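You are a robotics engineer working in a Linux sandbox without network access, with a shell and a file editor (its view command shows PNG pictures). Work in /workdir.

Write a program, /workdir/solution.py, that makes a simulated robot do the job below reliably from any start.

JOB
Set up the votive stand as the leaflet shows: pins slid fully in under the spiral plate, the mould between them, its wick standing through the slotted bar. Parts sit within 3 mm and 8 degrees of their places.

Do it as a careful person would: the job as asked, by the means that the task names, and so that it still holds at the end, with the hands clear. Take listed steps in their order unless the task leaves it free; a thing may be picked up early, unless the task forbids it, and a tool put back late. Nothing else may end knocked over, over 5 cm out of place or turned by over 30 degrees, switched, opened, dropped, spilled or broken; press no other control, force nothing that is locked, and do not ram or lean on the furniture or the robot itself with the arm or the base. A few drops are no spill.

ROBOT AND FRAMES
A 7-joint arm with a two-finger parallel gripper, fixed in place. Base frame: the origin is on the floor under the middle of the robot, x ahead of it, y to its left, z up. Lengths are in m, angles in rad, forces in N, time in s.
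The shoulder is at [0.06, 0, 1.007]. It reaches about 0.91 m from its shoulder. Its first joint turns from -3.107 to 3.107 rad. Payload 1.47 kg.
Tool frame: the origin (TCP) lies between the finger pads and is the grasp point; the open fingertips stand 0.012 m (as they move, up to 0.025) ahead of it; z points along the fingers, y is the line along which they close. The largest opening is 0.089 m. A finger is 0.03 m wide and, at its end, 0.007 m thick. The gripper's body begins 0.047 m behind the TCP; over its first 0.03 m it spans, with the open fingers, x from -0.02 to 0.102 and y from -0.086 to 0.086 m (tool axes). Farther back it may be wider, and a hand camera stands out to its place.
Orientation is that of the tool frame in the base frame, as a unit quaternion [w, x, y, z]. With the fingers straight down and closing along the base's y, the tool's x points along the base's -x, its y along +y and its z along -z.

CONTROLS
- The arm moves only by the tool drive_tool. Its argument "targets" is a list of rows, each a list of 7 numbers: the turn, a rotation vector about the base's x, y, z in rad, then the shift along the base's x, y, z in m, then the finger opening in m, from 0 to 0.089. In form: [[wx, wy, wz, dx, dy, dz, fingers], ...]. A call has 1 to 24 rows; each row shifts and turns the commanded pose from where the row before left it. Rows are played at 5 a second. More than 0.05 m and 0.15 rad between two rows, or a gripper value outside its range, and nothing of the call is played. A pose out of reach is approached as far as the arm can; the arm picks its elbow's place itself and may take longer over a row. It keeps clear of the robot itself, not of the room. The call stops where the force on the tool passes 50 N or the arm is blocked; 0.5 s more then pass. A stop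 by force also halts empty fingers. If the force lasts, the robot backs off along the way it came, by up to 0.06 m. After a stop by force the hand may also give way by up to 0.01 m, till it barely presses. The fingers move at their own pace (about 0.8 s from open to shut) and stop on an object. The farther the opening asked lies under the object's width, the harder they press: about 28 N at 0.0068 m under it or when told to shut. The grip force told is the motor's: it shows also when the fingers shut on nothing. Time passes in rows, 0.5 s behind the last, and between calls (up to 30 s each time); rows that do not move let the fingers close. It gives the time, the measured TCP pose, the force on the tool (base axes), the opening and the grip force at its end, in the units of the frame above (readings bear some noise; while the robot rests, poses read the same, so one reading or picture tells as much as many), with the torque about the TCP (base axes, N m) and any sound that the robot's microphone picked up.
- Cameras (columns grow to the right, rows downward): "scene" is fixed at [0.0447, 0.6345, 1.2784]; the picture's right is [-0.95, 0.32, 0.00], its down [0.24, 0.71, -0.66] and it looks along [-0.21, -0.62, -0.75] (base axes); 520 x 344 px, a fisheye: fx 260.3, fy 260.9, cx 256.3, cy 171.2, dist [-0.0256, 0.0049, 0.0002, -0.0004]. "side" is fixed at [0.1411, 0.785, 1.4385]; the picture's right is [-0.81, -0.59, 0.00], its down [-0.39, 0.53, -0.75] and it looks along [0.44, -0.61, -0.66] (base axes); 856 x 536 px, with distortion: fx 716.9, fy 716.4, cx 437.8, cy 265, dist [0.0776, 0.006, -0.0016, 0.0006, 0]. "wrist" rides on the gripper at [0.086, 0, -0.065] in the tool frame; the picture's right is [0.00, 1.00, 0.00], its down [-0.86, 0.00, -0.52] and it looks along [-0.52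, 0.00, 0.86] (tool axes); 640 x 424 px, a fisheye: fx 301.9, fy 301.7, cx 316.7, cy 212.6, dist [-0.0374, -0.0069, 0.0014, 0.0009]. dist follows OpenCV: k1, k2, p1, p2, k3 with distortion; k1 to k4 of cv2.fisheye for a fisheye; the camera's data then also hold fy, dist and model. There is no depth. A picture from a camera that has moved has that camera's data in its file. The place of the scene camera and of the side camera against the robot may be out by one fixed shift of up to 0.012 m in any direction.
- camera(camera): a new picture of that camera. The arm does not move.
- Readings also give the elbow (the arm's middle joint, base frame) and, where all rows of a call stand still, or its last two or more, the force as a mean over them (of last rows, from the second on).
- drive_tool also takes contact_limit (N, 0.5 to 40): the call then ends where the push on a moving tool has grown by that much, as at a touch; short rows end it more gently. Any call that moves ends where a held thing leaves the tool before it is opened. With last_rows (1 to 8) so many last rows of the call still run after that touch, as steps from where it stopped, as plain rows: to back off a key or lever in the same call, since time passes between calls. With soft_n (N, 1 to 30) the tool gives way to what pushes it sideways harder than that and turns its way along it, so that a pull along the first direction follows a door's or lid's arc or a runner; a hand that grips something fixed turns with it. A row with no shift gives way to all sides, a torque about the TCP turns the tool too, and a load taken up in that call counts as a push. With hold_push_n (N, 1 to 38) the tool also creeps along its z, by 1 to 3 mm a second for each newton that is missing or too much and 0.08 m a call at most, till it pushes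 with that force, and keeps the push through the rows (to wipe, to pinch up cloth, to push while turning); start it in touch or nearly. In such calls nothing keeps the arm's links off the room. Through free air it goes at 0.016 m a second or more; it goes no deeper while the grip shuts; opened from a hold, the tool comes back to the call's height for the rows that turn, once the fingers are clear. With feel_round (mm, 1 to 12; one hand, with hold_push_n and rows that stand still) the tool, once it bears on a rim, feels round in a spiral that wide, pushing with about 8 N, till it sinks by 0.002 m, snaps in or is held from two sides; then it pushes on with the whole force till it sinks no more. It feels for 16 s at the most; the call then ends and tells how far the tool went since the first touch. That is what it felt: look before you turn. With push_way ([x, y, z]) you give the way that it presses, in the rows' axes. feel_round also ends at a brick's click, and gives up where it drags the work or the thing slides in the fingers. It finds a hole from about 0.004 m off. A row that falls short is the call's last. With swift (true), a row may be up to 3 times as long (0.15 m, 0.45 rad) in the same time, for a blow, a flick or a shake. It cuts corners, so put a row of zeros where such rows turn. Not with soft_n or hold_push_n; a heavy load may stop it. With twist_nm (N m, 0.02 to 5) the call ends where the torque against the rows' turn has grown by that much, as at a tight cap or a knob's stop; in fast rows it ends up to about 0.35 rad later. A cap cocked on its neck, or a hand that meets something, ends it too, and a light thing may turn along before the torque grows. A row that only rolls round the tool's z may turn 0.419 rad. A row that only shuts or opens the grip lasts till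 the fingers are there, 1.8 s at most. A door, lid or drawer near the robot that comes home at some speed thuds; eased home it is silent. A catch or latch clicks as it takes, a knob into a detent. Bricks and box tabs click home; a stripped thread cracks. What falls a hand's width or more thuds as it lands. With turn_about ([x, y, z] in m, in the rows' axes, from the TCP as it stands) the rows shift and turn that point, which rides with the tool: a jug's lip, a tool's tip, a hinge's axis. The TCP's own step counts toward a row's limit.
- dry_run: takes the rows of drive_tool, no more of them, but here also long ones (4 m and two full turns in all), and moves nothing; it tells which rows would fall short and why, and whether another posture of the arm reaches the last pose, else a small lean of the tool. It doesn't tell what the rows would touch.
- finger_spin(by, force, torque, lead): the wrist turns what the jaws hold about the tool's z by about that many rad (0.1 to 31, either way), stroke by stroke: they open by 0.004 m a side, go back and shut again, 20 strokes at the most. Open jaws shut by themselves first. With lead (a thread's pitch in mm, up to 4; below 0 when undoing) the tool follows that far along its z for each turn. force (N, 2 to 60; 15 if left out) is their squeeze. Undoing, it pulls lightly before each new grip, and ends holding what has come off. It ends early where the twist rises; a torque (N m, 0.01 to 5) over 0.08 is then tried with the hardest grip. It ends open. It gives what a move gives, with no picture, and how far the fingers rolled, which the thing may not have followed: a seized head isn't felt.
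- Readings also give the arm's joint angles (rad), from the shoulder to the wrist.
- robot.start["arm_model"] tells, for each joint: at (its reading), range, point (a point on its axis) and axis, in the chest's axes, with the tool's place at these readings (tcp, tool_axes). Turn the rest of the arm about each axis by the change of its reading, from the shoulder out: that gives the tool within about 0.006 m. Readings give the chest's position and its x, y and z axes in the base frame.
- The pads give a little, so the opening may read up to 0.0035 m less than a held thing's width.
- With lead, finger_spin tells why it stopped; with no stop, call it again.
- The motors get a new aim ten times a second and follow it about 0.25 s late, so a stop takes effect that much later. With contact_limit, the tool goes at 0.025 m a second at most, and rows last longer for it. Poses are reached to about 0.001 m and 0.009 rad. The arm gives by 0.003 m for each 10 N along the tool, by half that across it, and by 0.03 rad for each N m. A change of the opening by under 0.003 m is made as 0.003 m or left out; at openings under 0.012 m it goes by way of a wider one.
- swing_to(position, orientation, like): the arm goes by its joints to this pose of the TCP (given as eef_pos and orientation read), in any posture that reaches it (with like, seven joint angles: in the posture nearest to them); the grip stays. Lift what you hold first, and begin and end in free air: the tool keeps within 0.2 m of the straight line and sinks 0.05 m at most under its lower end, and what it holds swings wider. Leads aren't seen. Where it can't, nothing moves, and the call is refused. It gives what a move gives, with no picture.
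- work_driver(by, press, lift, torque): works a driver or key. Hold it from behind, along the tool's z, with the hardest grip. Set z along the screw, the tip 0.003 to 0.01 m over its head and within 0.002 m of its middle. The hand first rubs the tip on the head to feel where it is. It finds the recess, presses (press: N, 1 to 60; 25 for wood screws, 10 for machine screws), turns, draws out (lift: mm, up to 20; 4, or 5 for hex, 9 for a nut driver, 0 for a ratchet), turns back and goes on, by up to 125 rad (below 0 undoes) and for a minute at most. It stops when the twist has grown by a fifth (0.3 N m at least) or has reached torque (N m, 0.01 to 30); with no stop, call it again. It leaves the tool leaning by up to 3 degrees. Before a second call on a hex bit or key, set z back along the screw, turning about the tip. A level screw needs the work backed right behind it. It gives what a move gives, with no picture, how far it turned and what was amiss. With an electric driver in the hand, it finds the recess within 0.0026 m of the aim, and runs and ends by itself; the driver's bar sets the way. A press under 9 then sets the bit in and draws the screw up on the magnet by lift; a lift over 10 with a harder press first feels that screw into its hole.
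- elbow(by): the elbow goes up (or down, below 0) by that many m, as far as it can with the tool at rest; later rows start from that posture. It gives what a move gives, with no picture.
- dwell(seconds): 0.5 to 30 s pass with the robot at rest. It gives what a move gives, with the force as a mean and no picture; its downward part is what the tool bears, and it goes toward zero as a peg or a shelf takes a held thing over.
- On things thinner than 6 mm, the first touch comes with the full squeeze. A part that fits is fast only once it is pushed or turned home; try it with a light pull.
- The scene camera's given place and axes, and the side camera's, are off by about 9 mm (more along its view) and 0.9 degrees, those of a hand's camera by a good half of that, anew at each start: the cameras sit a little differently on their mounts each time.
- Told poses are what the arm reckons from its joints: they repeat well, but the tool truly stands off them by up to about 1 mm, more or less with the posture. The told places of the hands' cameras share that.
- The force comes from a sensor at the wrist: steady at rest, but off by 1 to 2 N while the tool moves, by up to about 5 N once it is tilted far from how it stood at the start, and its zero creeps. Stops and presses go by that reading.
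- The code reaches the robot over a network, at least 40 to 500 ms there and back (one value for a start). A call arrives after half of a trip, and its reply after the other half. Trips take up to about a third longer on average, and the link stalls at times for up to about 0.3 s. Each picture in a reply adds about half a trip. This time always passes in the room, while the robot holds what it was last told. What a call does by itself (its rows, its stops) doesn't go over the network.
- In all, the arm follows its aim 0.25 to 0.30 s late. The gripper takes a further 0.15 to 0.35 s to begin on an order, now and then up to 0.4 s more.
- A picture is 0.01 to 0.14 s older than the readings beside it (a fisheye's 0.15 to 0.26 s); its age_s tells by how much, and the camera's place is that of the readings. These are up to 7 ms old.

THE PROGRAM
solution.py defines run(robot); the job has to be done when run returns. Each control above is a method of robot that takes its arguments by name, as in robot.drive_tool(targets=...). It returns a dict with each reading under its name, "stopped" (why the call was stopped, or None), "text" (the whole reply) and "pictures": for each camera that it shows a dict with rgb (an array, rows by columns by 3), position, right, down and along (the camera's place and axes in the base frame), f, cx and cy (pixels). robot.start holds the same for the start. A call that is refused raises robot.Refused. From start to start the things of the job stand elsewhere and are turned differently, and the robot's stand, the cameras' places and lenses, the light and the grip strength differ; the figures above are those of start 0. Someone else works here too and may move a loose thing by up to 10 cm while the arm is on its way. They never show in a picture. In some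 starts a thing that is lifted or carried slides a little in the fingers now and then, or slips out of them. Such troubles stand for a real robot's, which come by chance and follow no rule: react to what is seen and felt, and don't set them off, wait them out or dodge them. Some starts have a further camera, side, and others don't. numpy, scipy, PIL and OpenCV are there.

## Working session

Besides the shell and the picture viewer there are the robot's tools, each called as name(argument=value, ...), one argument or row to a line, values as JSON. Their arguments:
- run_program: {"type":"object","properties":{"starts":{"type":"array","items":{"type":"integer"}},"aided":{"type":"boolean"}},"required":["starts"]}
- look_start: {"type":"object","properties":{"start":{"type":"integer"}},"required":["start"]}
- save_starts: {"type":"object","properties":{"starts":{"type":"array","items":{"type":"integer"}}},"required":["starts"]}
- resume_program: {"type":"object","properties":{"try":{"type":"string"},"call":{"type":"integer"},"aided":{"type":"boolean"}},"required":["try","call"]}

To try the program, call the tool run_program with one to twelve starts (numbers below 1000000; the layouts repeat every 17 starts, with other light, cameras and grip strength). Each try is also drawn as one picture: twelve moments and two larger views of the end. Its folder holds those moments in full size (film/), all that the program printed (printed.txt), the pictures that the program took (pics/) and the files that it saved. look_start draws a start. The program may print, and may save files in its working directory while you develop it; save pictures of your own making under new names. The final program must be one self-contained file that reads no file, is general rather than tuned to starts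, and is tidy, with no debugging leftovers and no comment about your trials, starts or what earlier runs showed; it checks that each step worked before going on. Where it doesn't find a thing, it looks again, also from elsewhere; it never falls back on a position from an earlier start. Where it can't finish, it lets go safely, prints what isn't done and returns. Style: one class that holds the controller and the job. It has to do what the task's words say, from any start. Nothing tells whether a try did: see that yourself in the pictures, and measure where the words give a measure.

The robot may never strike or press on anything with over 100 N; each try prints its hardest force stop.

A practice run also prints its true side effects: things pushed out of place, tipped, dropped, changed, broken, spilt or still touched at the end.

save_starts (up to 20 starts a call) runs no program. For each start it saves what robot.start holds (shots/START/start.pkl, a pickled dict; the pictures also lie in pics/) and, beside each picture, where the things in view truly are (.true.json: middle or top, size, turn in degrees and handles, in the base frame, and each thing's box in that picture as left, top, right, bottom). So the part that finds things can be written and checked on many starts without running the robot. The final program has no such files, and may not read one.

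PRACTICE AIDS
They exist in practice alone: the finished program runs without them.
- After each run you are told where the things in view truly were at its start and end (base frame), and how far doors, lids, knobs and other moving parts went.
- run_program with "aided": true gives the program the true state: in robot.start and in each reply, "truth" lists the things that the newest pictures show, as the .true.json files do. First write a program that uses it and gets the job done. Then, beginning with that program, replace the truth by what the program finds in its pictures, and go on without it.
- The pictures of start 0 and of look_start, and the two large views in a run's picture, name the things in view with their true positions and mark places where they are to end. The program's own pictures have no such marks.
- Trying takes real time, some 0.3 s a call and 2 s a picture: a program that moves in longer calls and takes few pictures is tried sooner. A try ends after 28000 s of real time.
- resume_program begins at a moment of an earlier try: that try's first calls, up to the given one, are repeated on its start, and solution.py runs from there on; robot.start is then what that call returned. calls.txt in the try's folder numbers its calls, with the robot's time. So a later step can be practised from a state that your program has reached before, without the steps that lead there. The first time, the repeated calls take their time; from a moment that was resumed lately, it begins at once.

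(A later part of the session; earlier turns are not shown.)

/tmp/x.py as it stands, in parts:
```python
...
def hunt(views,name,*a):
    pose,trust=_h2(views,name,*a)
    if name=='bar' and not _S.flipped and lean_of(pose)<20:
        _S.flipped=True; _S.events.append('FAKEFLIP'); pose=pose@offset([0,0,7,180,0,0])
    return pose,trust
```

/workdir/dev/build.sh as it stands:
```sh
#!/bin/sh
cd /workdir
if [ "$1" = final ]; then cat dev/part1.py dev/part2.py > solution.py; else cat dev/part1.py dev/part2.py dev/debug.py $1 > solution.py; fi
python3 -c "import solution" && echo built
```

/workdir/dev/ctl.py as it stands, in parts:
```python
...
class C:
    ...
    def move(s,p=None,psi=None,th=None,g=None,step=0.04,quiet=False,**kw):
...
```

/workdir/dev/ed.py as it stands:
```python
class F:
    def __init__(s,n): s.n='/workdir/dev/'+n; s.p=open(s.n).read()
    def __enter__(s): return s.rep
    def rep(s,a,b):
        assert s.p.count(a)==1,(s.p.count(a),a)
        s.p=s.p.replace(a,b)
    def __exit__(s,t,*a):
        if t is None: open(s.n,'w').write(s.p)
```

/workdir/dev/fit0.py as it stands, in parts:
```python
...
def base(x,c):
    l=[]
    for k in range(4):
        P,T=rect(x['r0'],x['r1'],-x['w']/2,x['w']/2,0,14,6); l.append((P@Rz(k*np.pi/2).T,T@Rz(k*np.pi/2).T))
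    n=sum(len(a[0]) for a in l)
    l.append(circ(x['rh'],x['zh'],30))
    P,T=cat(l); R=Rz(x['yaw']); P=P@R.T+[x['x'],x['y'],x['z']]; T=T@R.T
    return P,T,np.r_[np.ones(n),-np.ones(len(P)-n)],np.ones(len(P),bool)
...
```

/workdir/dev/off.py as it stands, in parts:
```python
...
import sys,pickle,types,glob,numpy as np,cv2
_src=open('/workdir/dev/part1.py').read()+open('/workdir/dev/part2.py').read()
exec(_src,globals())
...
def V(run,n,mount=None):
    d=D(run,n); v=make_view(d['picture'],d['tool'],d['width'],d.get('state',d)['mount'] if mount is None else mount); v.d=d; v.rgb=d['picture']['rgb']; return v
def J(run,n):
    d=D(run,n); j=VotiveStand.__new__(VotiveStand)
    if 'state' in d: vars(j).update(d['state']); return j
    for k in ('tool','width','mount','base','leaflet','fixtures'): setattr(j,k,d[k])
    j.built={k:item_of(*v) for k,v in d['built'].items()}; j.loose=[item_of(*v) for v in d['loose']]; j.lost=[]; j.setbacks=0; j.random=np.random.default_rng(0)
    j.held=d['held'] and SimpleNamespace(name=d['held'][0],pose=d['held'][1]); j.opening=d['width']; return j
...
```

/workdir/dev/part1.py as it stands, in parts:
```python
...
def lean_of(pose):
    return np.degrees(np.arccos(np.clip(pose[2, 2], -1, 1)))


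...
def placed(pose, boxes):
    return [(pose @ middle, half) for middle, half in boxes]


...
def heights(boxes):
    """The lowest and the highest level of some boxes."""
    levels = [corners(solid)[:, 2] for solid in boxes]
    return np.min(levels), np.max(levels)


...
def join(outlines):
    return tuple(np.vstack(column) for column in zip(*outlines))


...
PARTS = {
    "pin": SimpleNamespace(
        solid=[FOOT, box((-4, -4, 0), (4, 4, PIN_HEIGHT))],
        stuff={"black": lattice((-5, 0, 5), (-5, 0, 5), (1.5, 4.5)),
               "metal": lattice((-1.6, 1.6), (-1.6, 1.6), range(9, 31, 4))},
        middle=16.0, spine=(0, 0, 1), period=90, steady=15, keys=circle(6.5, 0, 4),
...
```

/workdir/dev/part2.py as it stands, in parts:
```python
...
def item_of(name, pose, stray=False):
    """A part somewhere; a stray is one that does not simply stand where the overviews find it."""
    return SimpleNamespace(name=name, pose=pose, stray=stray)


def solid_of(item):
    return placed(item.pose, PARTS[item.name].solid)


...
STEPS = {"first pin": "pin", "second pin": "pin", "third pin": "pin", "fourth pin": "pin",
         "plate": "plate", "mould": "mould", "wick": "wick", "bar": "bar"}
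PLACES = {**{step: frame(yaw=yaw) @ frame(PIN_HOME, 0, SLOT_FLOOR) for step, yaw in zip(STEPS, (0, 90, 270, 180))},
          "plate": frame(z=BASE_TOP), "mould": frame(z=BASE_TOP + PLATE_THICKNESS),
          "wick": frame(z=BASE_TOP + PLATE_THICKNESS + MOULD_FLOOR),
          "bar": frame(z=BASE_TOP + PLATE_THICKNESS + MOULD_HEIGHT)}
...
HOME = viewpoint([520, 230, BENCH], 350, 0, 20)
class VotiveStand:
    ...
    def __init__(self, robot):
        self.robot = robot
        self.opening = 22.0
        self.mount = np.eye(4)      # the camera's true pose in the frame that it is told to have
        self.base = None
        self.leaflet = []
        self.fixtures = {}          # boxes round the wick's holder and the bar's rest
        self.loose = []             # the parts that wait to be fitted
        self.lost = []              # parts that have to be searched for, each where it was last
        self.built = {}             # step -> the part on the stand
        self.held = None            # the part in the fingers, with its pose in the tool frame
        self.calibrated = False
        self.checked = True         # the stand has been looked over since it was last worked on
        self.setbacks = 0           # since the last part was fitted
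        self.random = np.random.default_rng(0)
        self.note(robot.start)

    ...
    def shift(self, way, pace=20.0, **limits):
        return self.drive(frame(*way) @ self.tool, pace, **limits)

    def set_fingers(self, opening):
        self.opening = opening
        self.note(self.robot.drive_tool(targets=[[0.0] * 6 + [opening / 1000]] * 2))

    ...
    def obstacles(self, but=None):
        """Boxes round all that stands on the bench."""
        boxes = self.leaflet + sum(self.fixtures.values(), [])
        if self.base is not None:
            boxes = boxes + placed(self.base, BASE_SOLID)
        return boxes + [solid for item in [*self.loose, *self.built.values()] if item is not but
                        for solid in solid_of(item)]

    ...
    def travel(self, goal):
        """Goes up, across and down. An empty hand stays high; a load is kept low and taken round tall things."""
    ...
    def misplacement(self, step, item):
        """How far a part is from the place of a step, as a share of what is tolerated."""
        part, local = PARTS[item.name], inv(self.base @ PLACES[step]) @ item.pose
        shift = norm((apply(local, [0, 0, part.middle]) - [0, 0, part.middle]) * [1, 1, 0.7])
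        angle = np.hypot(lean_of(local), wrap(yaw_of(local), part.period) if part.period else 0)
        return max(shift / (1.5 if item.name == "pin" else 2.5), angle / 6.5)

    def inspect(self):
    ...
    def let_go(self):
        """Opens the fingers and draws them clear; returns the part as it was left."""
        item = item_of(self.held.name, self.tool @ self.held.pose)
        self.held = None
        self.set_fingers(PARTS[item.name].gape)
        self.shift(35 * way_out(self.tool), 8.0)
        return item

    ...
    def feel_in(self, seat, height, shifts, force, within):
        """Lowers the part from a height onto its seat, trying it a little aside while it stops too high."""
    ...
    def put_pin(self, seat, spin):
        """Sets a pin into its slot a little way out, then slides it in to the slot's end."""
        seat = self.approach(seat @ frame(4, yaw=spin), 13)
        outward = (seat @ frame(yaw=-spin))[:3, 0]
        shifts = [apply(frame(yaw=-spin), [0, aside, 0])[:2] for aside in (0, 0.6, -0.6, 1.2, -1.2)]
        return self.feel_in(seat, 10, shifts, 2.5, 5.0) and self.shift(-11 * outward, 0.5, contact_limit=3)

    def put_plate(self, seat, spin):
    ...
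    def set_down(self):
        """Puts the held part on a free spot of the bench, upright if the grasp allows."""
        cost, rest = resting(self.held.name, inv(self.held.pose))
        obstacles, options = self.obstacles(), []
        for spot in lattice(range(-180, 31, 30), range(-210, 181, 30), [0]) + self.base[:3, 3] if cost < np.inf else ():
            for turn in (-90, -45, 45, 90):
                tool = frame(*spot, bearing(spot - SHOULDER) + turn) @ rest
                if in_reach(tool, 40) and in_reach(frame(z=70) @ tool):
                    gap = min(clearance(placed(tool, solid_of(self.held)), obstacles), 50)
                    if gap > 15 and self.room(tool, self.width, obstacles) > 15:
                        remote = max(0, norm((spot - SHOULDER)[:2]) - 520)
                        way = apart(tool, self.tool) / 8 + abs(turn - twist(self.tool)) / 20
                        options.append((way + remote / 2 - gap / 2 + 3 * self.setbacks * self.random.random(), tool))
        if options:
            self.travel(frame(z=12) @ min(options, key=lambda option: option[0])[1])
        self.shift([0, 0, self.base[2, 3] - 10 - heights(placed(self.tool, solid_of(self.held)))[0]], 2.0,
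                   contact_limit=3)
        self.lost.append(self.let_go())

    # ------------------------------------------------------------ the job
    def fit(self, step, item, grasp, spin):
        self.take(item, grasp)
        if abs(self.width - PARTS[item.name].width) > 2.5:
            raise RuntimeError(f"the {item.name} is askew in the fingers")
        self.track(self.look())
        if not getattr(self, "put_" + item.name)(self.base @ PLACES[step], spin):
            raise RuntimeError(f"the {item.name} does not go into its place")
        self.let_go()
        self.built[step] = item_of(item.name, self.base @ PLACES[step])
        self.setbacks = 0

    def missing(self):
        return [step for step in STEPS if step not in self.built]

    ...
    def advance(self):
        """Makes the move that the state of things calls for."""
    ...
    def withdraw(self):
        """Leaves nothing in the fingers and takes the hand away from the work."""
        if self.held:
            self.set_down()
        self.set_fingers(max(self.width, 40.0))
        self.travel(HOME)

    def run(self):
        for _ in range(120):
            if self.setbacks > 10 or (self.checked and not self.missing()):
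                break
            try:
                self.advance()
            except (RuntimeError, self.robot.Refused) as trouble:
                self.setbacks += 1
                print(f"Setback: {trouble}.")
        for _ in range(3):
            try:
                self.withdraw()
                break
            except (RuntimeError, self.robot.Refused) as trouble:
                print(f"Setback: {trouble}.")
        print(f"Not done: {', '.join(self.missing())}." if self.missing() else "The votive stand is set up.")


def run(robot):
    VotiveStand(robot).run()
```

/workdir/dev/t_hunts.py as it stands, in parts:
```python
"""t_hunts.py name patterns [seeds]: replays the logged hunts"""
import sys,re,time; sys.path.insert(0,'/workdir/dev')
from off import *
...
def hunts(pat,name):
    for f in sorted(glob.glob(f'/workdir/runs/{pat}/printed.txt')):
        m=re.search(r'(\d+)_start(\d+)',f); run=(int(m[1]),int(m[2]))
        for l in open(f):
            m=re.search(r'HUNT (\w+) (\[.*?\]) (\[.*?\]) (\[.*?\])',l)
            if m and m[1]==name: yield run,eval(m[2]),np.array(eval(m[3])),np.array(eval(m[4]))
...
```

```bash
cd /workdir && cat > /tmp/e.py <<'EOF'
import sys; sys.path.insert(0,'/workdir/dev')
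from ed import F
with F('part2.py') as rep:
    rep('''        return self.feel_in(seat, 10, shifts, 2.5, 5.0) and self.shift(-11 * outward, 0.5, contact_limit=3)
''','''        return (self.feel_in(seat, 10, shifts, 2.5, 5.0)
                and all(self.shift(-way * outward, 0.5, contact_limit=3) for way in (11, 7)))
''')
    rep('''then slides it in to the slot's end."""''','''then slides it in until the slot's end has stopped it twice."""''')
    rep('''        self.shift([0, 0, self.base[2, 3] - 10 - heights(placed(self.tool, solid_of(self.held)))[0]], 2.0,
                   contact_limit=3)
        self.lost.append(self.let_go())
''','''        self.lower()

    def lower(self):
        """Lowers the held part until it touches something, and leaves it there."""
        lowest, _ = heights(placed(self.tool, solid_of(self.held)))
        self.shift([0, 0, self.base[2, 3] - 10 - lowest], 2.0, contact_limit=3)
        self.lost.append(self.let_go())
''')
    rep('''        """Leaves nothing in the fingers and takes the hand away from the work."""
        if self.held:
            self.set_down()
        self.set_fingers(max(self.width, 40.0))
        self.travel(HOME)

    def run(self):
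        for _ in range(120):
            if self.setbacks > 10 or (self.checked and not self.missing()):
                break
            try:
                self.advance()
            except (RuntimeError, self.robot.Refused) as trouble:
                self.setbacks += 1
                print(f"Setback: {trouble}.")
        for _ in range(3):
            try:
                self.withdraw()
                break
            except (RuntimeError, self.robot.Refused) as trouble:
                print(f"Setback: {trouble}.")
''','''        """Leaves nothing in the fingers and takes the hand away from the work."""
        for put_away in (self.set_down, self.lower, self.let_go):
            if self.held:
                self.attempt(put_away)
        self.set_fingers(max(self.width, 40.0))
        self.travel(HOME)

    def attempt(self, move):
        """Makes a move and tells whether it worked."""
        try:
            move()
        except (RuntimeError, ValueError, self.robot.Refused) as trouble:
            self.setbacks += 1
            print(f"Setback: {trouble}.")
            return False
        return True

    def run(self):
        for _ in range(120):
            if self.setbacks > 12 or (self.checked and not self.missing()):
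                break
            self.attempt(self.advance)
        if not self.attempt(self.withdraw):
            self.attempt(self.unfold)
''')
    rep('''        return max(shift / (1.5 if item.name == "pin" else 2.5), angle / 6.5)
''','''        margin = 0.82 if self.fittings[step] < 3 else 0.95      # for the error of the measurement
        return max(shift / (1.8 if item.name == "pin" else 3.0), angle / 8.0) / margin
''')
    rep('''        self.built[step] = item_of(item.name, self.base @ PLACES[step])
''','''        self.built[step] = item_of(item.name, self.base @ PLACES[step])
        self.fittings[step] += 1
''')
    rep('''        self.held = None            # the part in''','''        self.fittings = dict.fromkeys(STEPS, 0)     # how often each step has been done
        self.held = None            # the part in''')
EOF
python3 /tmp/e.py; cat > dev/t_neg.py <<'EOF'
"""negative hunts: look for parts that are not in the box"""
import sys; sys.path.insert(0,'/workdir/dev')
from t_hunts import *
cv2.setNumThreads(1)
for pat in sys.argv[1].split(','):
  for was in PARTS:
    for run,ns,lo,hi in list(hunts(pat,was))[-1:]:
        views=[V(run,n) for n in ns[:5]]; j=J(run,ns[0]); lo[2]=j.base[2,3]; spot=(lo+hi)/2; spot[2]=lo[2]
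        pose,_=hunt(views,was,lo,hi,j.obstacles()); j.loose.append(item_of(was,pose)); out=[]
        for name in PARTS:
            r,top=(70,60) if name=='pin' else (115,112)
            if name=='pin' and was!='pin' or name!='pin' and was=='pin' and 0: continue
            p,t=hunt(views,name,spot-[r,r,0],spot+[r,r,top],j.obstacles())
            out.append(f"{name} {t:.2f}"+(f" {np.round(p[:3,3]-j.base[:3,3]).tolist()} l{lean_of(p):.0f}" if t>0.4 else ''))
        print(run,ns[0],was,'|',' | '.join(out),flush=True)
EOF
export OMP_NUM_THREADS=1; (python3 dev/t_neg.py '019*,022_start13*' > /tmp/o1.txt & python3 dev/t_neg.py '023_start1[45]*' > /tmp/o2.txt; wait); cat /tmp/o1.txt /tmp/o2.txt
```

```text
(19, 3) 73 pin | pin 0.08 | plate -0.33 | mould -0.54 | wick -0.00 | bar -0.17
(22, 13) 27 pin | pin 0.06 | plate -0.08 | mould -0.55 | wick -0.11 | bar -0.43
(22, 13) 126 wick | plate -0.13 | mould -0.22 | wick 0.59 [-65.0, -115.0, 6.0] l1 | bar -0.44
(22, 13) 161 bar | plate -0.10 | mould 0.42 [-1.0, -3.0, 17.0] l3 | wick 0.19 | bar 0.28
(23, 15) 51 plate | plate 0.16 | mould -0.39 | wick 0.21 | bar 0.19
(23, 15) 68 mould | plate 0.11 | mould 0.24 | wick 0.18 | bar 0.00
(23, 15) 134 bar | plate -0.11 | mould 0.02 | wick 0.67 [-1.0, -0.0, 24.0] l1 | bar 0.80 [-109.0, -66.0, 8.0] l15
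```

```bash
cd /workdir && cat > /tmp/n.py <<'EOF'
import sys; sys.path.insert(0,'/workdir/dev')
from t_hunts import *
cv2.setNumThreads(1)
for pat in sys.argv[1].split(','):
  for was in ('plate','wick','bar','pin'):
    for run,ns,lo,hi in list(hunts(pat,was))[:1]:
        views=[V(run,n) for n in ns[:5]]; j=J(run,ns[0]); lo[2]=j.base[2,3]; spot=(lo+hi)/2; spot[2]=lo[2]
        pose,_=hunt(views,was,lo,hi,j.obstacles()); j.loose.append(item_of(was,pose)); out=[]
        p,t=hunt(views,'pin',spot-[70,70,0],spot+[70,70,60],j.obstacles())
        print(run,ns[0],was,np.round(spot-j.base[:3,3]),f"{t:.2f} {np.round(p[:3,3]-j.base[:3,3]).tolist()} l{lean_of(p):.0f}",flush=True)
EOF
export OMP_NUM_THREADS=1; (python3 /tmp/n.py '019_start0,019_start1,019_start2,020_start4,020_start6,021_start5,021_start9' > /tmp/o1.txt & python3 /tmp/n.py '022_start10,022_start12,023_start14,023_start16,023_start0' > /tmp/o2.txt; wait); cat /tmp/o1.txt /tmp/o2.txt
```

```text
(19, 0) 26 pin [-17.  74.   0.] -0.03 [-27.0, 80.0, 4.0] l3
(19, 1) 24 pin [26. 17.  0.] 0.03 [16.0, 24.0, 26.0] l109
(19, 2) 24 pin [36. 37.  0.] -0.01 [39.0, 43.0, 25.0] l153
(20, 4) 65 plate [ -66. -159.    0.] 0.09 [-126.0, -206.0, 6.0] l32
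(20, 4) 105 wick [-0.  0.  0.] 0.17 [2.0, -37.0, 17.0] l88
(20, 4) 118 bar [  96. -120.    0.] 0.26 [80.0, -121.0, 15.0] l69
(20, 4) 21 pin [ -0. -32.   0.] 0.19 [0.0, -28.0, 17.0] l116
(20, 6) 54 plate [-92. -62.   0.] 0.31 [-90.0, -81.0, 1.0] l30
(20, 6) 120 wick [ 1. -1.  0.] 0.23 [3.0, -37.0, 17.0] l86
(20, 6) 133 bar [  89. -219.    0.] 0.31 [90.0, -212.0, 10.0] l24
(21, 5) 52 plate [-67. -89.   0.] 0.33 [-50.0, -102.0, 6.0] l90
(21, 5) 106 wick [ 50. -73.   0.] 0.24 [6.0, -38.0, 16.0] l90
(21, 5) 131 bar [  97. -160.    0.] 0.25 [83.0, -121.0, 19.0] l75
(21, 9) 72 wick [-1. -0.  0.] 0.23 [4.0, -37.0, 17.0] l89
(21, 9) 95 bar [  98. -146.    0.] 0.16 [99.0, -189.0, 5.0] l89
(22, 10) 71 wick [ 36. -53.   0.] 0.27 [52.0, -79.0, 8.0] l76
(22, 10) 138 bar [ 74. -72.   0.] 0.18 [62.0, -103.0, 16.0] l81
(22, 12) 71 wick [ 28. -41.   0.] 0.35 [62.0, -103.0, 2.0] l18
(22, 12) 143 bar [ 75. -70.   0.] 0.42 [86.0, -123.0, 14.0] l45
(23, 14) 51 plate [ -45. -165.    0.] 0.13 [-26.0, -210.0, 7.0] l90
(23, 14) 107 bar [ 74. -70.   0.] 0.32 [89.0, -132.0, 20.0] l62
(23, 16) 53 plate [-14. -17.   0.] 0.35 [-40.0, -32.0, 36.0] l151
(23, 16) 100 bar [124. -61.   0.] 0.11 [127.0, -68.0, 11.0] l77
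(23, 0) 67 plate [ 1. -0.  0.] 0.46 [-4.0, -1.0, 47.0] l177
(23, 0) 103 wick [ 44. -64.   0.] 0.24 [78.0, -126.0, 19.0] l79
(23, 0) 156 bar [  92. -106.    0.] 0.32 [80.0, -129.0, 19.0] l83
(23, 0) 30 pin [31. -0.  0.] 0.14 [-0.0, -35.0, 16.0] l118
```

```bash
cd /workdir && dev/build.sh
```

```text
built
```

run_program(
  starts=[17,18,19,20,21,22,23,24,25,26,27,28],
  aided=true,
)

```text
start 17: the program ran to its end; ended at 640 s after 392 calls; force stops 0; side effects: none; picture: runs/024_start17/film.png
truly, at the start (base frame, m): sliding pin middle [0.518, 0.394, 0.736], turned -93.0 degrees; sliding pin middle [0.538, 0.477, 0.736], turned -67.0 degrees; sliding pin middle [0.456, 0.396, 0.736], turned -72.0 degrees; sliding pin middle [0.653, 0.503, 0.736], turned -82.0 degrees; spiral plate middle [0.454, 0.151, 0.733], turned -120.0 degrees; votive mould middle [0.666, 0.411, 0.745], turned 107.0 degrees; short wooden wick middle [0.672, 0.175, 0.763], turned -90.0 degrees; slotted bar middle [0.672, 0.065, 0.735], turned -90.0 degrees
truly, at the end (base frame, m): sliding pin middle [0.587, 0.269, 0.739], turned -91.0 degrees; sliding pin middle [0.555, 0.3, 0.739], turned -88.0 degrees; sliding pin middle [0.618, 0.3, 0.739], turned -90.0 degrees; sliding pin middle [0.587, 0.332, 0.739], turned -90.0 degrees; spiral plate middle [0.586, 0.292, 0.743], turned -92.0 degrees; votive mould middle [0.587, 0.3, 0.761], turned 103.0 degrees; short wooden wick middle [0.587, 0.301, 0.781], turned -90.0 degrees; slotted bar middle [0.587, 0.3, 0.79], turned -89.0 degrees; votive stand leaflet middle [0.817, 0.288, 0.848], turned -88.0 degrees
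9 y-90.1 l0.0) -> (585.9,301.0,740.9 y-89.8 l0.2) support 1.00
[ 634.4|390]    refine bar [89, 90, 91] (586.5,300.4,784.9 y-90.1 l0.0) -> (586.6,300.0,785.4 y-89.4 l0.6) support 0.98
[ 634.4|390] inspect first pin:0.21 second pin:0.21 third pin:0.16 fourth pin:0.16 plate:0.24 mould:0.15 wick:0.32 bar:0.22 
[ 636.1|391] set_fingers 40.0 -> 39.9 force 0.0 F [0.2, 0.1, 0.1] 
The votive stand is set up.
                                                                                                                                                                                                                                                                                                                                                                                                                                                                                                                                                                                                                                                                                                                                                                                                                                                                                                                                                                                                                                                                                                                                                                                                                                                                                                                                                                                                                                                                                                                                                                                                                                                                                                                                                                                                                                                                                                                                                                            
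EVENTS +first | +second | +third | +fourth | +plate | !the mould is no longer where it was | hunt mould l1 z1 t1.31 | hunt mould l1 z-0 t1.39 | +mould | +wick | +bar | maxj3 1.2
missing [] cpu 47

start 18: the program ran to its end; ended at 817 s after 391 calls; force stops 0; side effects: none; picture: runs/024_start18/film.png
truly, at the start (base frame, m): sliding pin middle [0.427, 0.313, 0.736], turned 153.0 degrees; sliding pin middle [0.452, 0.387, 0.736], turned -90.0 degrees; sliding pin middle [0.563, 0.411, 0.736], turned -90.0 degrees; sliding pin middle [0.545, 0.441, 0.736], turned -73.0 degrees; spiral plate middle [0.452, 0.193, 0.733], turned -77.0 degrees; votive mould middle [0.663, 0.423, 0.745], turned 112.0 degrees; short wooden wick middle [0.672, 0.175, 0.763], turned -90.0 degrees; slotted bar middle [0.672, 0.065, 0.735], turned -90.0 degrees
truly, at the end (base frame, m): sliding pin middle [0.587, 0.332, 0.739], turned 91.0 degrees; sliding pin middle [0.554, 0.301, 0.739], turned -90.0 degrees; sliding pin middle [0.587, 0.269, 0.739], turned -89.0 degrees; sliding pin middle [0.618, 0.3, 0.739], turned -90.0 degrees; spiral plate middle [0.587, 0.293, 0.743], turned -92.0 degrees; votive mould middle [0.586, 0.301, 0.761], turned 105.0 degrees; short wooden wick middle [0.586, 0.3, 0.781], turned -90.0 degrees; slotted bar middle [0.587, 0.3, 0.79], turned -91.0 degrees; votive stand leaflet middle [0.819, 0.311, 0.848], turned -93.0 degrees
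.2 y-90.1 l0.5) support 0.71
[ 808.6|389]    refine wick [84, 85, 86] (586.7,300.5,741.2 y-90.1 l0.0) -> (586.7,300.3,740.8 y-91.6 l0.9) support 0.94
[ 808.6|389]    refine bar [84, 85, 86] (586.7,300.5,785.2 y-90.1 l0.0) -> (586.4,300.3,785.5 y-91.7 l1.6) support 0.89
[ 808.6|389] inspect first pin:0.19 second pin:0.25 third pin:0.29 fourth pin:0.29 plate:0.33 mould:0.52 wick:0.27 bar:0.34 
[ 811.5|390] set_fingers 40.0 -> 40.1 force 0.0 F [-0.3, -0.1, -0.1] 
The votive stand is set up.
                                                                                                                                                                                                                                                                                                                                                                                                                                                                                                                                                                                                                                                                                                                                                                                                                                                                                                                                                                                                                                                                                                                                                                                                                                                                                                                                                                                                                                                                                                                                                                                                                                                                                                                                                                                                                                                                                                                                                                            
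EVENTS +first | +second | +third | +fourth | +plate | +mould | +wick | +bar | maxj3 1.5
missing [] cpu 32

start 19: the program ran to its end; ended at 713 s after 437 calls; force stops 0; side effects: none; picture: runs/024_start19/film.png
truly, at the start (base frame, m): sliding pin middle [0.627, 0.399, 0.736], turned -56.0 degrees; sliding pin middle [0.509, 0.401, 0.736], turned -107.0 degrees; sliding pin middle [0.475, 0.328, 0.736], turned -112.0 degrees; sliding pin middle [0.641, 0.434, 0.736], turned -82.0 degrees; spiral plate middle [0.445, 0.071, 0.733], turned 70.0 degrees; votive mould middle [0.705, 0.436, 0.745], turned 106.0 degrees; short wooden wick middle [0.672, 0.125, 0.763], turned -90.0 degrees; slotted bar middle [0.672, 0.008, 0.735], turned -88.0 degrees
truly, at the end (base frame, m): sliding pin middle [0.619, 0.25, 0.739], turned 0.0 degrees; sliding pin middle [0.555, 0.25, 0.739], turned -89.0 degrees; sliding pin middle [0.587, 0.218, 0.739], turned 2.0 degrees; sliding pin middle [0.587, 0.282, 0.739], turned 0.0 degrees; spiral plate middle [0.587, 0.242, 0.743], turned -92.0 degrees; votive mould middle [0.587, 0.251, 0.761], turned 103.0 degrees; short wooden wick middle [0.587, 0.25, 0.781], turned -90.0 degrees; slotted bar middle [0.587, 0.25, 0.79], turned -89.0 degrees; votive stand leaflet middle [0.87, 0.228, 0.848], turned -91.0 degrees
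] (587.3,250.0,741.7 y-90.0 l0.0) -> (587.5,249.9,741.7 y-89.8 l0.2) support 0.81
[ 706.8|435]    refine bar [98, 99, 100] (587.3,250.0,785.7 y-90.0 l0.0) -> (587.1,249.7,785.9 y-89.4 l2.3) support 0.96
[ 706.8|435] inspect first pin:0.26 second pin:0.22 third pin:0.29 fourth pin:0.15 plate:0.31 mould:0.09 wick:0.12 bar:0.36 
[ 708.5|436] set_fingers 40.0 -> 39.9 force 0.0 F [-1.0, -0.4, 0.3] 
The votive stand is set up.
                                                                                                                                                                                                                                                                                                                                                                                                                                                                                                                                                                                                                                                                                                                                                                                                                                                                                                                                                                                                                                                                                                                                                                                                                                                                                                                                                                                                                                                                                                                                                                                                                                                                                                                                                                                                                                                                                                                                                                            
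EVENTS !the pin does not go into its place | down | hunt pin l0 z1 t0.94 | +first | +second | +third | +fourth | +plate | +mould | +wick | +bar | maxj3 1.5
missing [] cpu 42

start 20: the program ran to its end; ended at 745 s after 416 calls; force stops 0; side effects: none; picture: runs/024_start20/film.png
truly, at the start (base frame, m): sliding pin middle [0.619, 0.373, 0.736], turned -33.0 degrees; sliding pin middle [0.628, 0.451, 0.736], turned 68.0 degrees; sliding pin middle [0.558, 0.393, 0.736], turned -125.0 degrees; sliding pin middle [0.435, 0.325, 0.736], turned 162.0 degrees; spiral plate middle [0.419, 0.153, 0.733], turned 149.0 degrees; votive mould middle [0.72, 0.425, 0.745], turned 102.0 degrees; short wooden wick middle [0.672, 0.125, 0.763], turned -90.0 degrees; slotted bar middle [0.672, 0.015, 0.735], turned -90.0 degrees
truly, at the end (base frame, m): sliding pin middle [0.587, 0.218, 0.739], turned 2.0 degrees; sliding pin middle [0.587, 0.282, 0.739], turned 90.0 degrees; sliding pin middle [0.618, 0.25, 0.739], turned -90.0 degrees; sliding pin middle [0.554, 0.25, 0.739], turned -179.0 degrees; spiral plate middle [0.586, 0.242, 0.743], turned -92.0 degrees; votive mould middle [0.585, 0.249, 0.761], turned 102.0 degrees; short wooden wick middle [0.586, 0.25, 0.781], turned -90.0 degrees; slotted bar middle [0.587, 0.249, 0.79], turned -91.0 degrees; votive stand leaflet middle [0.831, 0.153, 0.848], turned -93.0 degrees
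.1,265.2,861.9 h95.2 p-0.1 r0.1) w 70.3 J [-0.2, 0.7, 0.8, 1.7, -0.6, 1.1, -0.8]
[ 725.8|413] look 90 (569.0,251.9,861.2 h165.1 p-0.3 r0.0) w 70.3 J [-0.4, 0.7, 1.1, 1.7, -0.7, 1.1, -2.0]
[ 725.8|413] HUNT mould [86, 87, 88, 89, 90] [471.0, 133.0, 720.0] [701.0, 363.0, 832.0] -> (585.6,247.6,735.2 y6.6 l0.2) trust 1.05 err [ 0.5 -1.4 -0.8] tilt 0 cpu 8
[ 735.3|414] set_fingers 70.3 -> 70.3 force 0.0 F [0.4, -0.3, -0.3] 
The votive stand is set up.
                                                                                                                                                                                                                                                                                                                                                                                                                                                                                                                                                                                                                                                                                                                                                                                                                                                                                                                                                                                                                                                                                                                                                                                                                                                                                                                                                                                                                                                                                                                                                                                                                                                                                                                                                                                                                                                                                                                                                                            
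EVENTS +first | +second | +third | +fourth | +plate | +mould | +wick | +bar | faults mould | hunt mould l0 z16 t1.05 | maxj3 1.2
missing [] cpu 41

start 21: the program ran to its end; ended at 616 s after 387 calls; force stops 0; side effects: none; picture: runs/024_start21/film.png
truly, at the start (base frame, m): sliding pin middle [0.503, 0.308, 0.736], turned -91.0 degrees; sliding pin middle [0.588, 0.32, 0.736], turned -121.0 degrees; sliding pin middle [0.657, 0.305, 0.736], turned -50.0 degrees; sliding pin middle [0.644, 0.344, 0.736], turned 13.0 degrees; spiral plate middle [0.464, 0.058, 0.733], turned -137.0 degrees; votive mould middle [0.753, 0.309, 0.745], turned 120.0 degrees; short wooden wick middle [0.722, 0.075, 0.763], turned -90.0 degrees; slotted bar middle [0.722, -0.035, 0.735], turned -90.0 degrees
truly, at the end (base frame, m): sliding pin middle [0.637, 0.232, 0.739], turned -90.0 degrees; sliding pin middle [0.669, 0.2, 0.739], turned -91.0 degrees; sliding pin middle [0.637, 0.169, 0.739], turned -90.0 degrees; sliding pin middle [0.605, 0.2, 0.739], turned 0.0 degrees; spiral plate middle [0.637, 0.192, 0.743], turned -92.0 degrees; votive mould middle [0.637, 0.2, 0.761], turned 121.0 degrees; short wooden wick middle [0.637, 0.201, 0.781], turned -90.0 degrees; slotted bar middle [0.637, 0.2, 0.79], turned -91.0 degrees; votive stand leaflet middle [0.926, 0.178, 0.848], turned -91.0 degrees
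35.0 y-90.0 l0.1) support 0.87
[ 609.9|385]    refine wick [83, 84, 85] (636.8,199.9,741.1 y-90.0 l0.0) -> (637.4,199.8,740.9 y-90.1 l0.5) support 0.90
[ 609.9|385]    refine bar [83, 84, 85] (636.8,199.9,785.1 y-90.0 l0.0) -> (636.5,199.8,785.1 y-91.1 l0.8) support 0.95
[ 609.9|385] inspect first pin:0.13 second pin:0.32 third pin:0.11 fourth pin:0.18 plate:0.27 mould:0.29 wick:0.16 bar:0.21 
[ 611.7|386] set_fingers 40.0 -> 39.9 force 0.0 F [0.6, 0.1, -0.4] 
The votive stand is set up.
                                                                                                                                                                                                                                                                                                                                                                                                                                                                                                                                                                                                                                                                                                                                                                                                                                                                                                                                                                                                                                                                                                                                                                                                                                                                                                                                                                                                                                                                                                                                                                                                                                                                                                                                                                                                                                                                                                                                                                            
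EVENTS +first | +second | +third | +fourth | +plate | +mould | +wick | +bar | maxj3 1.3
missing [] cpu 33

start 22: the program ran to its end; ended at 725 s after 386 calls; force stops 0; side effects: none; picture: runs/024_start22/film.png
truly, at the start (base frame, m): sliding pin middle [0.444, 0.337, 0.736], turned -125.0 degrees; sliding pin middle [0.531, 0.413, 0.736], turned -52.0 degrees; sliding pin middle [0.73, 0.337, 0.736], turned -49.0 degrees; sliding pin middle [0.622, 0.435, 0.736], turned -113.0 degrees; spiral plate middle [0.488, 0.109, 0.733], turned -139.0 degrees; votive mould middle [0.739, 0.446, 0.745], turned 91.0 degrees; short wooden wick middle [0.722, 0.175, 0.763], turned -90.0 degrees; slotted bar middle [0.722, 0.065, 0.735], turned -90.0 degrees
truly, at the end (base frame, m): sliding pin middle [0.637, 0.332, 0.739], turned -180.0 degrees; sliding pin middle [0.605, 0.3, 0.739], turned -89.0 degrees; sliding pin middle [0.637, 0.268, 0.739], turned 0.0 degrees; sliding pin middle [0.668, 0.3, 0.739], turned 0.0 degrees; spiral plate middle [0.637, 0.292, 0.743], turned -92.0 degrees; votive mould middle [0.636, 0.299, 0.761], turned 88.0 degrees; short wooden wick middle [0.637, 0.299, 0.781], turned -90.0 degrees; slotted bar middle [0.637, 0.3, 0.79], turned -91.0 degrees; votive stand leaflet middle [0.884, 0.379, 0.848], turned -92.0 degrees
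4.7 y-90.0 l0.5) support 0.88
[ 718.0|384]    refine wick [84, 85, 86] (636.6,300.0,740.6 y-90.0 l0.0) -> (637.2,299.0,740.2 y-91.8 l0.7) support 0.95
[ 718.0|384]    refine bar [84, 85, 86] (636.6,300.0,784.6 y-90.0 l0.0) -> (636.3,299.6,784.9 y-91.1 l0.7) support 0.98
[ 718.0|384] inspect first pin:0.19 second pin:0.29 third pin:0.12 fourth pin:0.32 plate:0.29 mould:0.55 wick:0.37 bar:0.20 
[ 720.6|385] set_fingers 40.0 -> 40.3 force 0.0 F [-0.6, -0.2, 0.7] 
The votive stand is set up.
                                                                                                                                                                                                                                                                                                                                                                                                                                                                                                                                                                                                                                                                                                                                                                                                                                                                                                                                                                                                                                                                                                                                                                                                                                                                                                                                                                                                                                                                                                                                                                                                                                                                                                                                                                                                                                                                                                                                                                            
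EVENTS +first | +second | +third | +fourth | +plate | +mould | +wick | +bar | maxj3 1.8
missing [] cpu 34

start 23: the program ran to its end; ended at 720 s after 434 calls; force stops 0; side effects: none; picture: runs/024_start23/film.png
truly, at the start (base frame, m): sliding pin middle [0.454, 0.274, 0.736], turned -93.0 degrees; sliding pin middle [0.58, 0.3, 0.736], turned -74.0 degrees; sliding pin middle [0.47, 0.316, 0.736], turned -123.0 degrees; sliding pin middle [0.524, 0.343, 0.736], turned 111.0 degrees; spiral plate middle [0.44, 0.06, 0.733], turned -9.0 degrees; votive mould middle [0.643, 0.365, 0.745], turned 103.0 degrees; short wooden wick middle [0.672, 0.075, 0.763], turned -90.0 degrees; slotted bar middle [0.672, -0.035, 0.735], turned -90.0 degrees
truly, at the end (base frame, m): sliding pin middle [0.619, 0.2, 0.739], turned -90.0 degrees; sliding pin middle [0.587, 0.168, 0.739], turned -89.0 degrees; sliding pin middle [0.587, 0.232, 0.739], turned -179.0 degrees; sliding pin middle [0.555, 0.2, 0.739], turned 89.0 degrees; spiral plate middle [0.587, 0.191, 0.743], turned -91.0 degrees; votive mould middle [0.586, 0.2, 0.761], turned 90.0 degrees; short wooden wick middle [0.587, 0.2, 0.781], turned -90.0 degrees; slotted bar middle [0.587, 0.2, 0.79], turned -91.0 degrees; votive stand leaflet middle [0.805, 0.088, 0.848], turned -86.0 degrees
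94, 95] (587.2,200.5,741.0 y-90.1 l0.0) -> (587.1,199.9,740.8 y-90.6 l0.4) support 0.96
[ 713.3|432]    refine bar [93, 94, 95] (587.2,200.5,785.0 y-90.1 l0.0) -> (587.2,199.9,785.2 y-91.1 l0.4) support 0.97
[ 713.3|432] inspect first pin:0.23 second pin:0.17 third pin:0.20 fourth pin:0.21 plate:0.31 mould:0.44 wick:0.20 bar:0.22 
[ 715.2|433] set_fingers 40.0 -> 40.0 force 0.2 F [-0.9, 0.4, 0.5] 
The votive stand is set up.
                                                                                                                                                                                                                                                                                                                                                                                                                                                                                                                                                                                                                                                                                                                                                                                                                                                                                                                                                                                                                                                                                                                                                                                                                                                                                                                                                                                                                                                                                                                                                                                                                                                                                                                                                                                                                                                                                                                                                                            
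EVENTS +first | +second | +third | +fourth | +plate | !the mould is no longer where it was | hunt mould l0 z0 t1.39 | +mould | +wick | +bar | maxj3 1.5
missing [] cpu 45

start 24: the program ran to its end; ended at 721 s after 393 calls; force stops 0; side effects: none; picture: runs/024_start24/film.png
truly, at the start (base frame, m): sliding pin middle [0.42, 0.376, 0.736], turned 63.0 degrees; sliding pin middle [0.508, 0.45, 0.736], turned -72.0 degrees; sliding pin middle [0.503, 0.395, 0.736], turned -129.0 degrees; sliding pin middle [0.47, 0.485, 0.736], turned 48.0 degrees; spiral plate middle [0.488, 0.122, 0.733], turned -74.0 degrees; votive mould middle [0.676, 0.448, 0.745], turned 156.0 degrees; short wooden wick middle [0.672, 0.175, 0.763], turned -90.0 degrees; slotted bar middle [0.672, 0.065, 0.735], turned -90.0 degrees
truly, at the end (base frame, m): sliding pin middle [0.555, 0.3, 0.739], turned 3.0 degrees; sliding pin middle [0.619, 0.3, 0.739], turned -88.0 degrees; sliding pin middle [0.587, 0.268, 0.739], turned -178.0 degrees; sliding pin middle [0.587, 0.332, 0.739], turned 1.0 degrees; spiral plate middle [0.586, 0.292, 0.743], turned -92.0 degrees; votive mould middle [0.588, 0.3, 0.761], turned 153.0 degrees; short wooden wick middle [0.587, 0.3, 0.781], turned -90.0 degrees; slotted bar middle [0.587, 0.3, 0.79], turned -90.0 degrees; votive stand leaflet middle [0.846, 0.289, 0.848], turned -93.0 degrees
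734.8 y-90.2 l0.3) support 0.90
[ 714.3|391]    refine wick [83, 84, 85] (587.3,299.3,740.5 y-90.2 l0.0) -> (587.4,298.6,740.3 y-91.0 l0.5) support 0.96
[ 714.3|391]    refine bar [83, 84, 85] (587.3,299.3,784.5 y-90.2 l0.0) -> (587.6,298.8,784.8 y-90.7 l0.7) support 0.97
[ 714.3|391] inspect first pin:0.31 second pin:0.16 third pin:0.37 fourth pin:0.20 plate:0.28 mould:0.50 wick:0.20 bar:0.24 
[ 716.6|392] set_fingers 40.0 -> 40.2 force 0.1 F [0.5, 1.2, 0.1] 
The votive stand is set up.
                                                                                                                                                                                                                                                                                                                                                                                                                                                                                                                                                                                                                                                                                                                                                                                                                                                                                                                                                                                                                                                                                                                                                                                                                                                                                                                                                                                                                                                                                                                                                                                                                                                                                                                                                                                                                                                                                                                                                                            
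EVENTS +first | +second | +third | +fourth | +plate | +mould | +wick | +bar | maxj3 1.5
missing [] cpu 32

start 25: the program ran to its end; ended at 646 s after 389 calls; force stops 0; side effects: none; picture: runs/024_start25/film.png
truly, at the start (base frame, m): sliding pin middle [0.436, 0.345, 0.736], turned -67.0 degrees; sliding pin middle [0.412, 0.457, 0.736], turned -106.0 degrees; sliding pin middle [0.552, 0.436, 0.736], turned -111.0 degrees; sliding pin middle [0.698, 0.505, 0.736], turned -116.0 degrees; spiral plate middle [0.459, 0.128, 0.733], turned -81.0 degrees; votive mould middle [0.654, 0.444, 0.745], turned 116.0 degrees; short wooden wick middle [0.672, 0.175, 0.763], turned -90.0 degrees; slotted bar middle [0.672, 0.065, 0.735], turned -90.0 degrees
truly, at the end (base frame, m): sliding pin middle [0.619, 0.3, 0.739], turned 0.0 degrees; sliding pin middle [0.587, 0.332, 0.739], turned -180.0 degrees; sliding pin middle [0.587, 0.268, 0.739], turned -89.0 degrees; sliding pin middle [0.555, 0.3, 0.739], turned -180.0 degrees; spiral plate middle [0.586, 0.291, 0.743], turned -92.0 degrees; votive mould middle [0.586, 0.3, 0.761], turned 113.0 degrees; short wooden wick middle [0.587, 0.301, 0.781], turned -90.0 degrees; slotted bar middle [0.587, 0.299, 0.79], turned -90.0 degrees; votive stand leaflet middle [0.835, 0.388, 0.848], turned -86.0 degrees
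.4 y-90.0 l0.4) support 0.93
[ 638.7|387]    refine wick [82, 83, 84] (587.4,300.6,741.2 y-90.0 l0.0) -> (587.0,300.9,740.9 y-90.1 l0.2) support 1.00
[ 638.7|387]    refine bar [82, 83, 84] (587.4,300.6,785.2 y-90.0 l0.0) -> (587.5,299.4,785.3 y-89.9 l0.5) support 0.96
[ 638.7|387] inspect first pin:0.41 second pin:0.22 third pin:0.37 fourth pin:0.14 plate:0.30 mould:0.52 wick:0.24 bar:0.48 
[ 641.1|388] set_fingers 40.0 -> 39.9 force 0.0 F [-0.1, -0.1, -0.4] 
The votive stand is set up.
                                                                                                                                                                                                                                                                                                                                                                                                                                                                                                                                                                                                                                                                                                                                                                                                                                                                                                                                                                                                                                                                                                                                                                                                                                                                                                                                                                                                                                                                                                                                                                                                                                                                                                                                                                                                                                                                                                                                                                            
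EVENTS +first | +second | +third | +fourth | +plate | +mould | +wick | +bar | maxj3 1.5
missing [] cpu 34

start 26: the program ran to its end; ended at 614 s after 385 calls; force stops 0; side effects: none; picture: runs/024_start26/film.png
truly, at the start (base frame, m): sliding pin middle [0.572, 0.353, 0.736], turned -104.0 degrees; sliding pin middle [0.516, 0.379, 0.736], turned -120.0 degrees; sliding pin middle [0.631, 0.346, 0.736], turned 62.0 degrees; sliding pin middle [0.71, 0.38, 0.736], turned -47.0 degrees; spiral plate middle [0.486, 0.119, 0.733], turned -81.0 degrees; votive mould middle [0.817, 0.35, 0.745], turned -176.0 degrees; short wooden wick middle [0.722, 0.075, 0.763], turned -90.0 degrees; slotted bar middle [0.722, -0.035, 0.735], turned -90.0 degrees; weight pin middle [0.582, 0.63, 0.754], turned 90.0 degrees
truly, at the end (base frame, m): sliding pin middle [0.67, 0.2, 0.739], turned -90.0 degrees; sliding pin middle [0.637, 0.232, 0.739], turned 179.0 degrees; sliding pin middle [0.637, 0.168, 0.739], turned 90.0 degrees; sliding pin middle [0.605, 0.2, 0.739], turned -90.0 degrees; spiral plate middle [0.637, 0.192, 0.743], turned -92.0 degrees; votive mould middle [0.639, 0.2, 0.761], turned -173.0 degrees; short wooden wick middle [0.638, 0.2, 0.781], turned -89.0 degrees; slotted bar middle [0.637, 0.2, 0.79], turned -89.0 degrees; votive stand leaflet middle [0.898, 0.069, 0.848], turned -97.0 degrees
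35.1 y-90.0 l0.4) support 0.94
[ 607.8|383]    refine wick [83, 84, 85] (637.4,200.3,740.8 y-90.0 l0.0) -> (638.7,200.2,741.0 y-89.7 l0.2) support 0.98
[ 607.8|383]    refine bar [83, 84, 85] (637.4,200.3,784.8 y-90.0 l0.0) -> (637.9,200.4,785.3 y-89.2 l0.3) support 0.97
[ 607.8|383] inspect first pin:0.28 second pin:0.13 third pin:0.23 fourth pin:0.11 plate:0.29 mould:0.78 wick:0.51 bar:0.25 
[ 609.5|384] set_fingers 40.0 -> 40.0 force 0.1 F [0.3, -0.4, 0.9] 
The votive stand is set up.
                                                                                                                                                                                                                                                                                                                                                                                                                                                                                                                                                                                                                                                                                                                                                                                                                                                                                                                                                                                                                                                                                                                                                                                                                                                                                                                                                                                                                                                                                                                                                                                                                                                                                                                                                                                                                                                                                                                                                                            
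EVENTS +first | +second | +third | +fourth | +plate | +mould | +wick | +bar | maxj3 1.7
missing [] cpu 31

start 27: the program ran to its end; ended at 615 s after 398 calls; force stops 0; side effects: none; picture: runs/024_start27/film.png
truly, at the start (base frame, m): sliding pin middle [0.552, 0.374, 0.736], turned -63.0 degrees; sliding pin middle [0.535, 0.425, 0.736], turned -93.0 degrees; sliding pin middle [0.522, 0.339, 0.736], turned -90.0 degrees; sliding pin middle [0.664, 0.387, 0.736], turned -83.0 degrees; spiral plate middle [0.496, 0.044, 0.733], turned -85.0 degrees; votive mould middle [0.708, 0.474, 0.745], turned 8.0 degrees; short wooden wick middle [0.722, 0.125, 0.763], turned -90.0 degrees; slotted bar middle [0.722, 0.015, 0.735], turned -90.0 degrees
truly, at the end (base frame, m): sliding pin middle [0.605, 0.25, 0.739], turned -91.0 degrees; sliding pin middle [0.637, 0.282, 0.739], turned -91.0 degrees; sliding pin middle [0.669, 0.25, 0.739], turned -90.0 degrees; sliding pin middle [0.637, 0.219, 0.739], turned 0.0 degrees; spiral plate middle [0.637, 0.242, 0.743], turned -92.0 degrees; votive mould middle [0.637, 0.25, 0.761], turned -4.0 degrees; short wooden wick middle [0.638, 0.251, 0.781], turned -90.0 degrees; slotted bar middle [0.637, 0.25, 0.79], turned -89.0 degrees; votive stand leaflet middle [0.855, 0.253, 0.848], turned -90.0 degrees
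35.2 y-89.9 l0.0) support 0.97
[ 608.4|396]    refine wick [83, 84, 85] (637.2,251.0,741.1 y-89.9 l0.0) -> (637.2,251.8,740.9 y-89.1 l0.5) support 0.98
[ 608.4|396]    refine bar [83, 84, 85] (637.2,251.0,785.1 y-89.9 l0.0) -> (637.2,250.7,785.2 y-89.1 l0.3) support 0.98
[ 608.4|396] inspect first pin:0.20 second pin:0.17 third pin:0.25 fourth pin:0.17 plate:0.25 mould:0.11 wick:0.31 bar:0.17 
[ 610.1|397] set_fingers 40.0 -> 40.5 force 0.1 F [0.0, -0.8, 0.0] 
The votive stand is set up.
                                                                                                                                                                                                                                                                                                                                                                                                                                                                                                                                                                                                                                                                                                                                                                                                                                                                                                                                                                                                                                                                                                                                                                                                                                                                                                                                                                                                                                                                                                                                                                                                                                                                                                                                                                                                                                                                                                                                                                            
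EVENTS +first | +second | +third | +fourth | +plate | +mould | +wick | +bar | maxj3 1.1
missing [] cpu 33

start 28: the program ran to its end; ended at 635 s after 403 calls; force stops 0; side effects: none; picture: runs/024_start28/film.png
truly, at the start (base frame, m): sliding pin middle [0.471, 0.295, 0.736], turned -128.0 degrees; sliding pin middle [0.453, 0.397, 0.736], turned -150.0 degrees; sliding pin middle [0.514, 0.416, 0.736], turned -71.0 degrees; sliding pin middle [0.637, 0.503, 0.736], turned 92.0 degrees; spiral plate middle [0.479, 0.08, 0.733], turned -80.0 degrees; votive mould middle [0.663, 0.408, 0.745], turned 9.0 degrees; short wooden wick middle [0.672, 0.175, 0.763], turned -90.0 degrees; slotted bar middle [0.672, 0.065, 0.735], turned -90.0 degrees
truly, at the end (base frame, m): sliding pin middle [0.587, 0.268, 0.739], turned -93.0 degrees; sliding pin middle [0.555, 0.3, 0.739], turned -178.0 degrees; sliding pin middle [0.619, 0.3, 0.739], turned -91.0 degrees; sliding pin middle [0.587, 0.333, 0.739], turned 88.0 degrees; spiral plate middle [0.587, 0.292, 0.743], turned -92.0 degrees; votive mould middle [0.585, 0.3, 0.761], turned -2.0 degrees; short wooden wick middle [0.587, 0.299, 0.781], turned -90.0 degrees; slotted bar middle [0.587, 0.3, 0.79], turned -91.0 degrees; votive stand leaflet middle [0.861, 0.366, 0.848], turned -87.0 degrees
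34.4 y-90.0 l0.1) support 0.86
[ 629.0|401]    refine wick [85, 86, 87] (586.5,300.2,740.5 y-90.0 l0.0) -> (587.3,298.5,740.2 y-90.1 l0.9) support 0.95
[ 629.0|401]    refine bar [85, 86, 87] (586.5,300.2,784.5 y-90.0 l0.0) -> (586.3,299.9,784.6 y-90.8 l0.2) support 0.95
[ 629.0|401] inspect first pin:0.56 second pin:0.20 third pin:0.25 fourth pin:0.20 plate:0.22 mould:0.63 wick:0.57 bar:0.13 
[ 630.9|402] set_fingers 40.0 -> 39.9 force 0.1 F [0.5, 0.4, -0.1] 
The votive stand is set up.
                                                                                                                                                                                                                                                                                                                                                                                                                                                                                                                                                                                                                                                                                                                                                                                                                                                                                                                                                                                                                                                                                                                                                                                                                                                                                                                                                                                                                                                                                                                                                                                                                                                                                                                                                                                                                                                                                                                                                                            
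EVENTS +first | +second | +third | +fourth | +plate | +mould | +wick | +bar | maxj3 1.7
missing [] cpu 31
```

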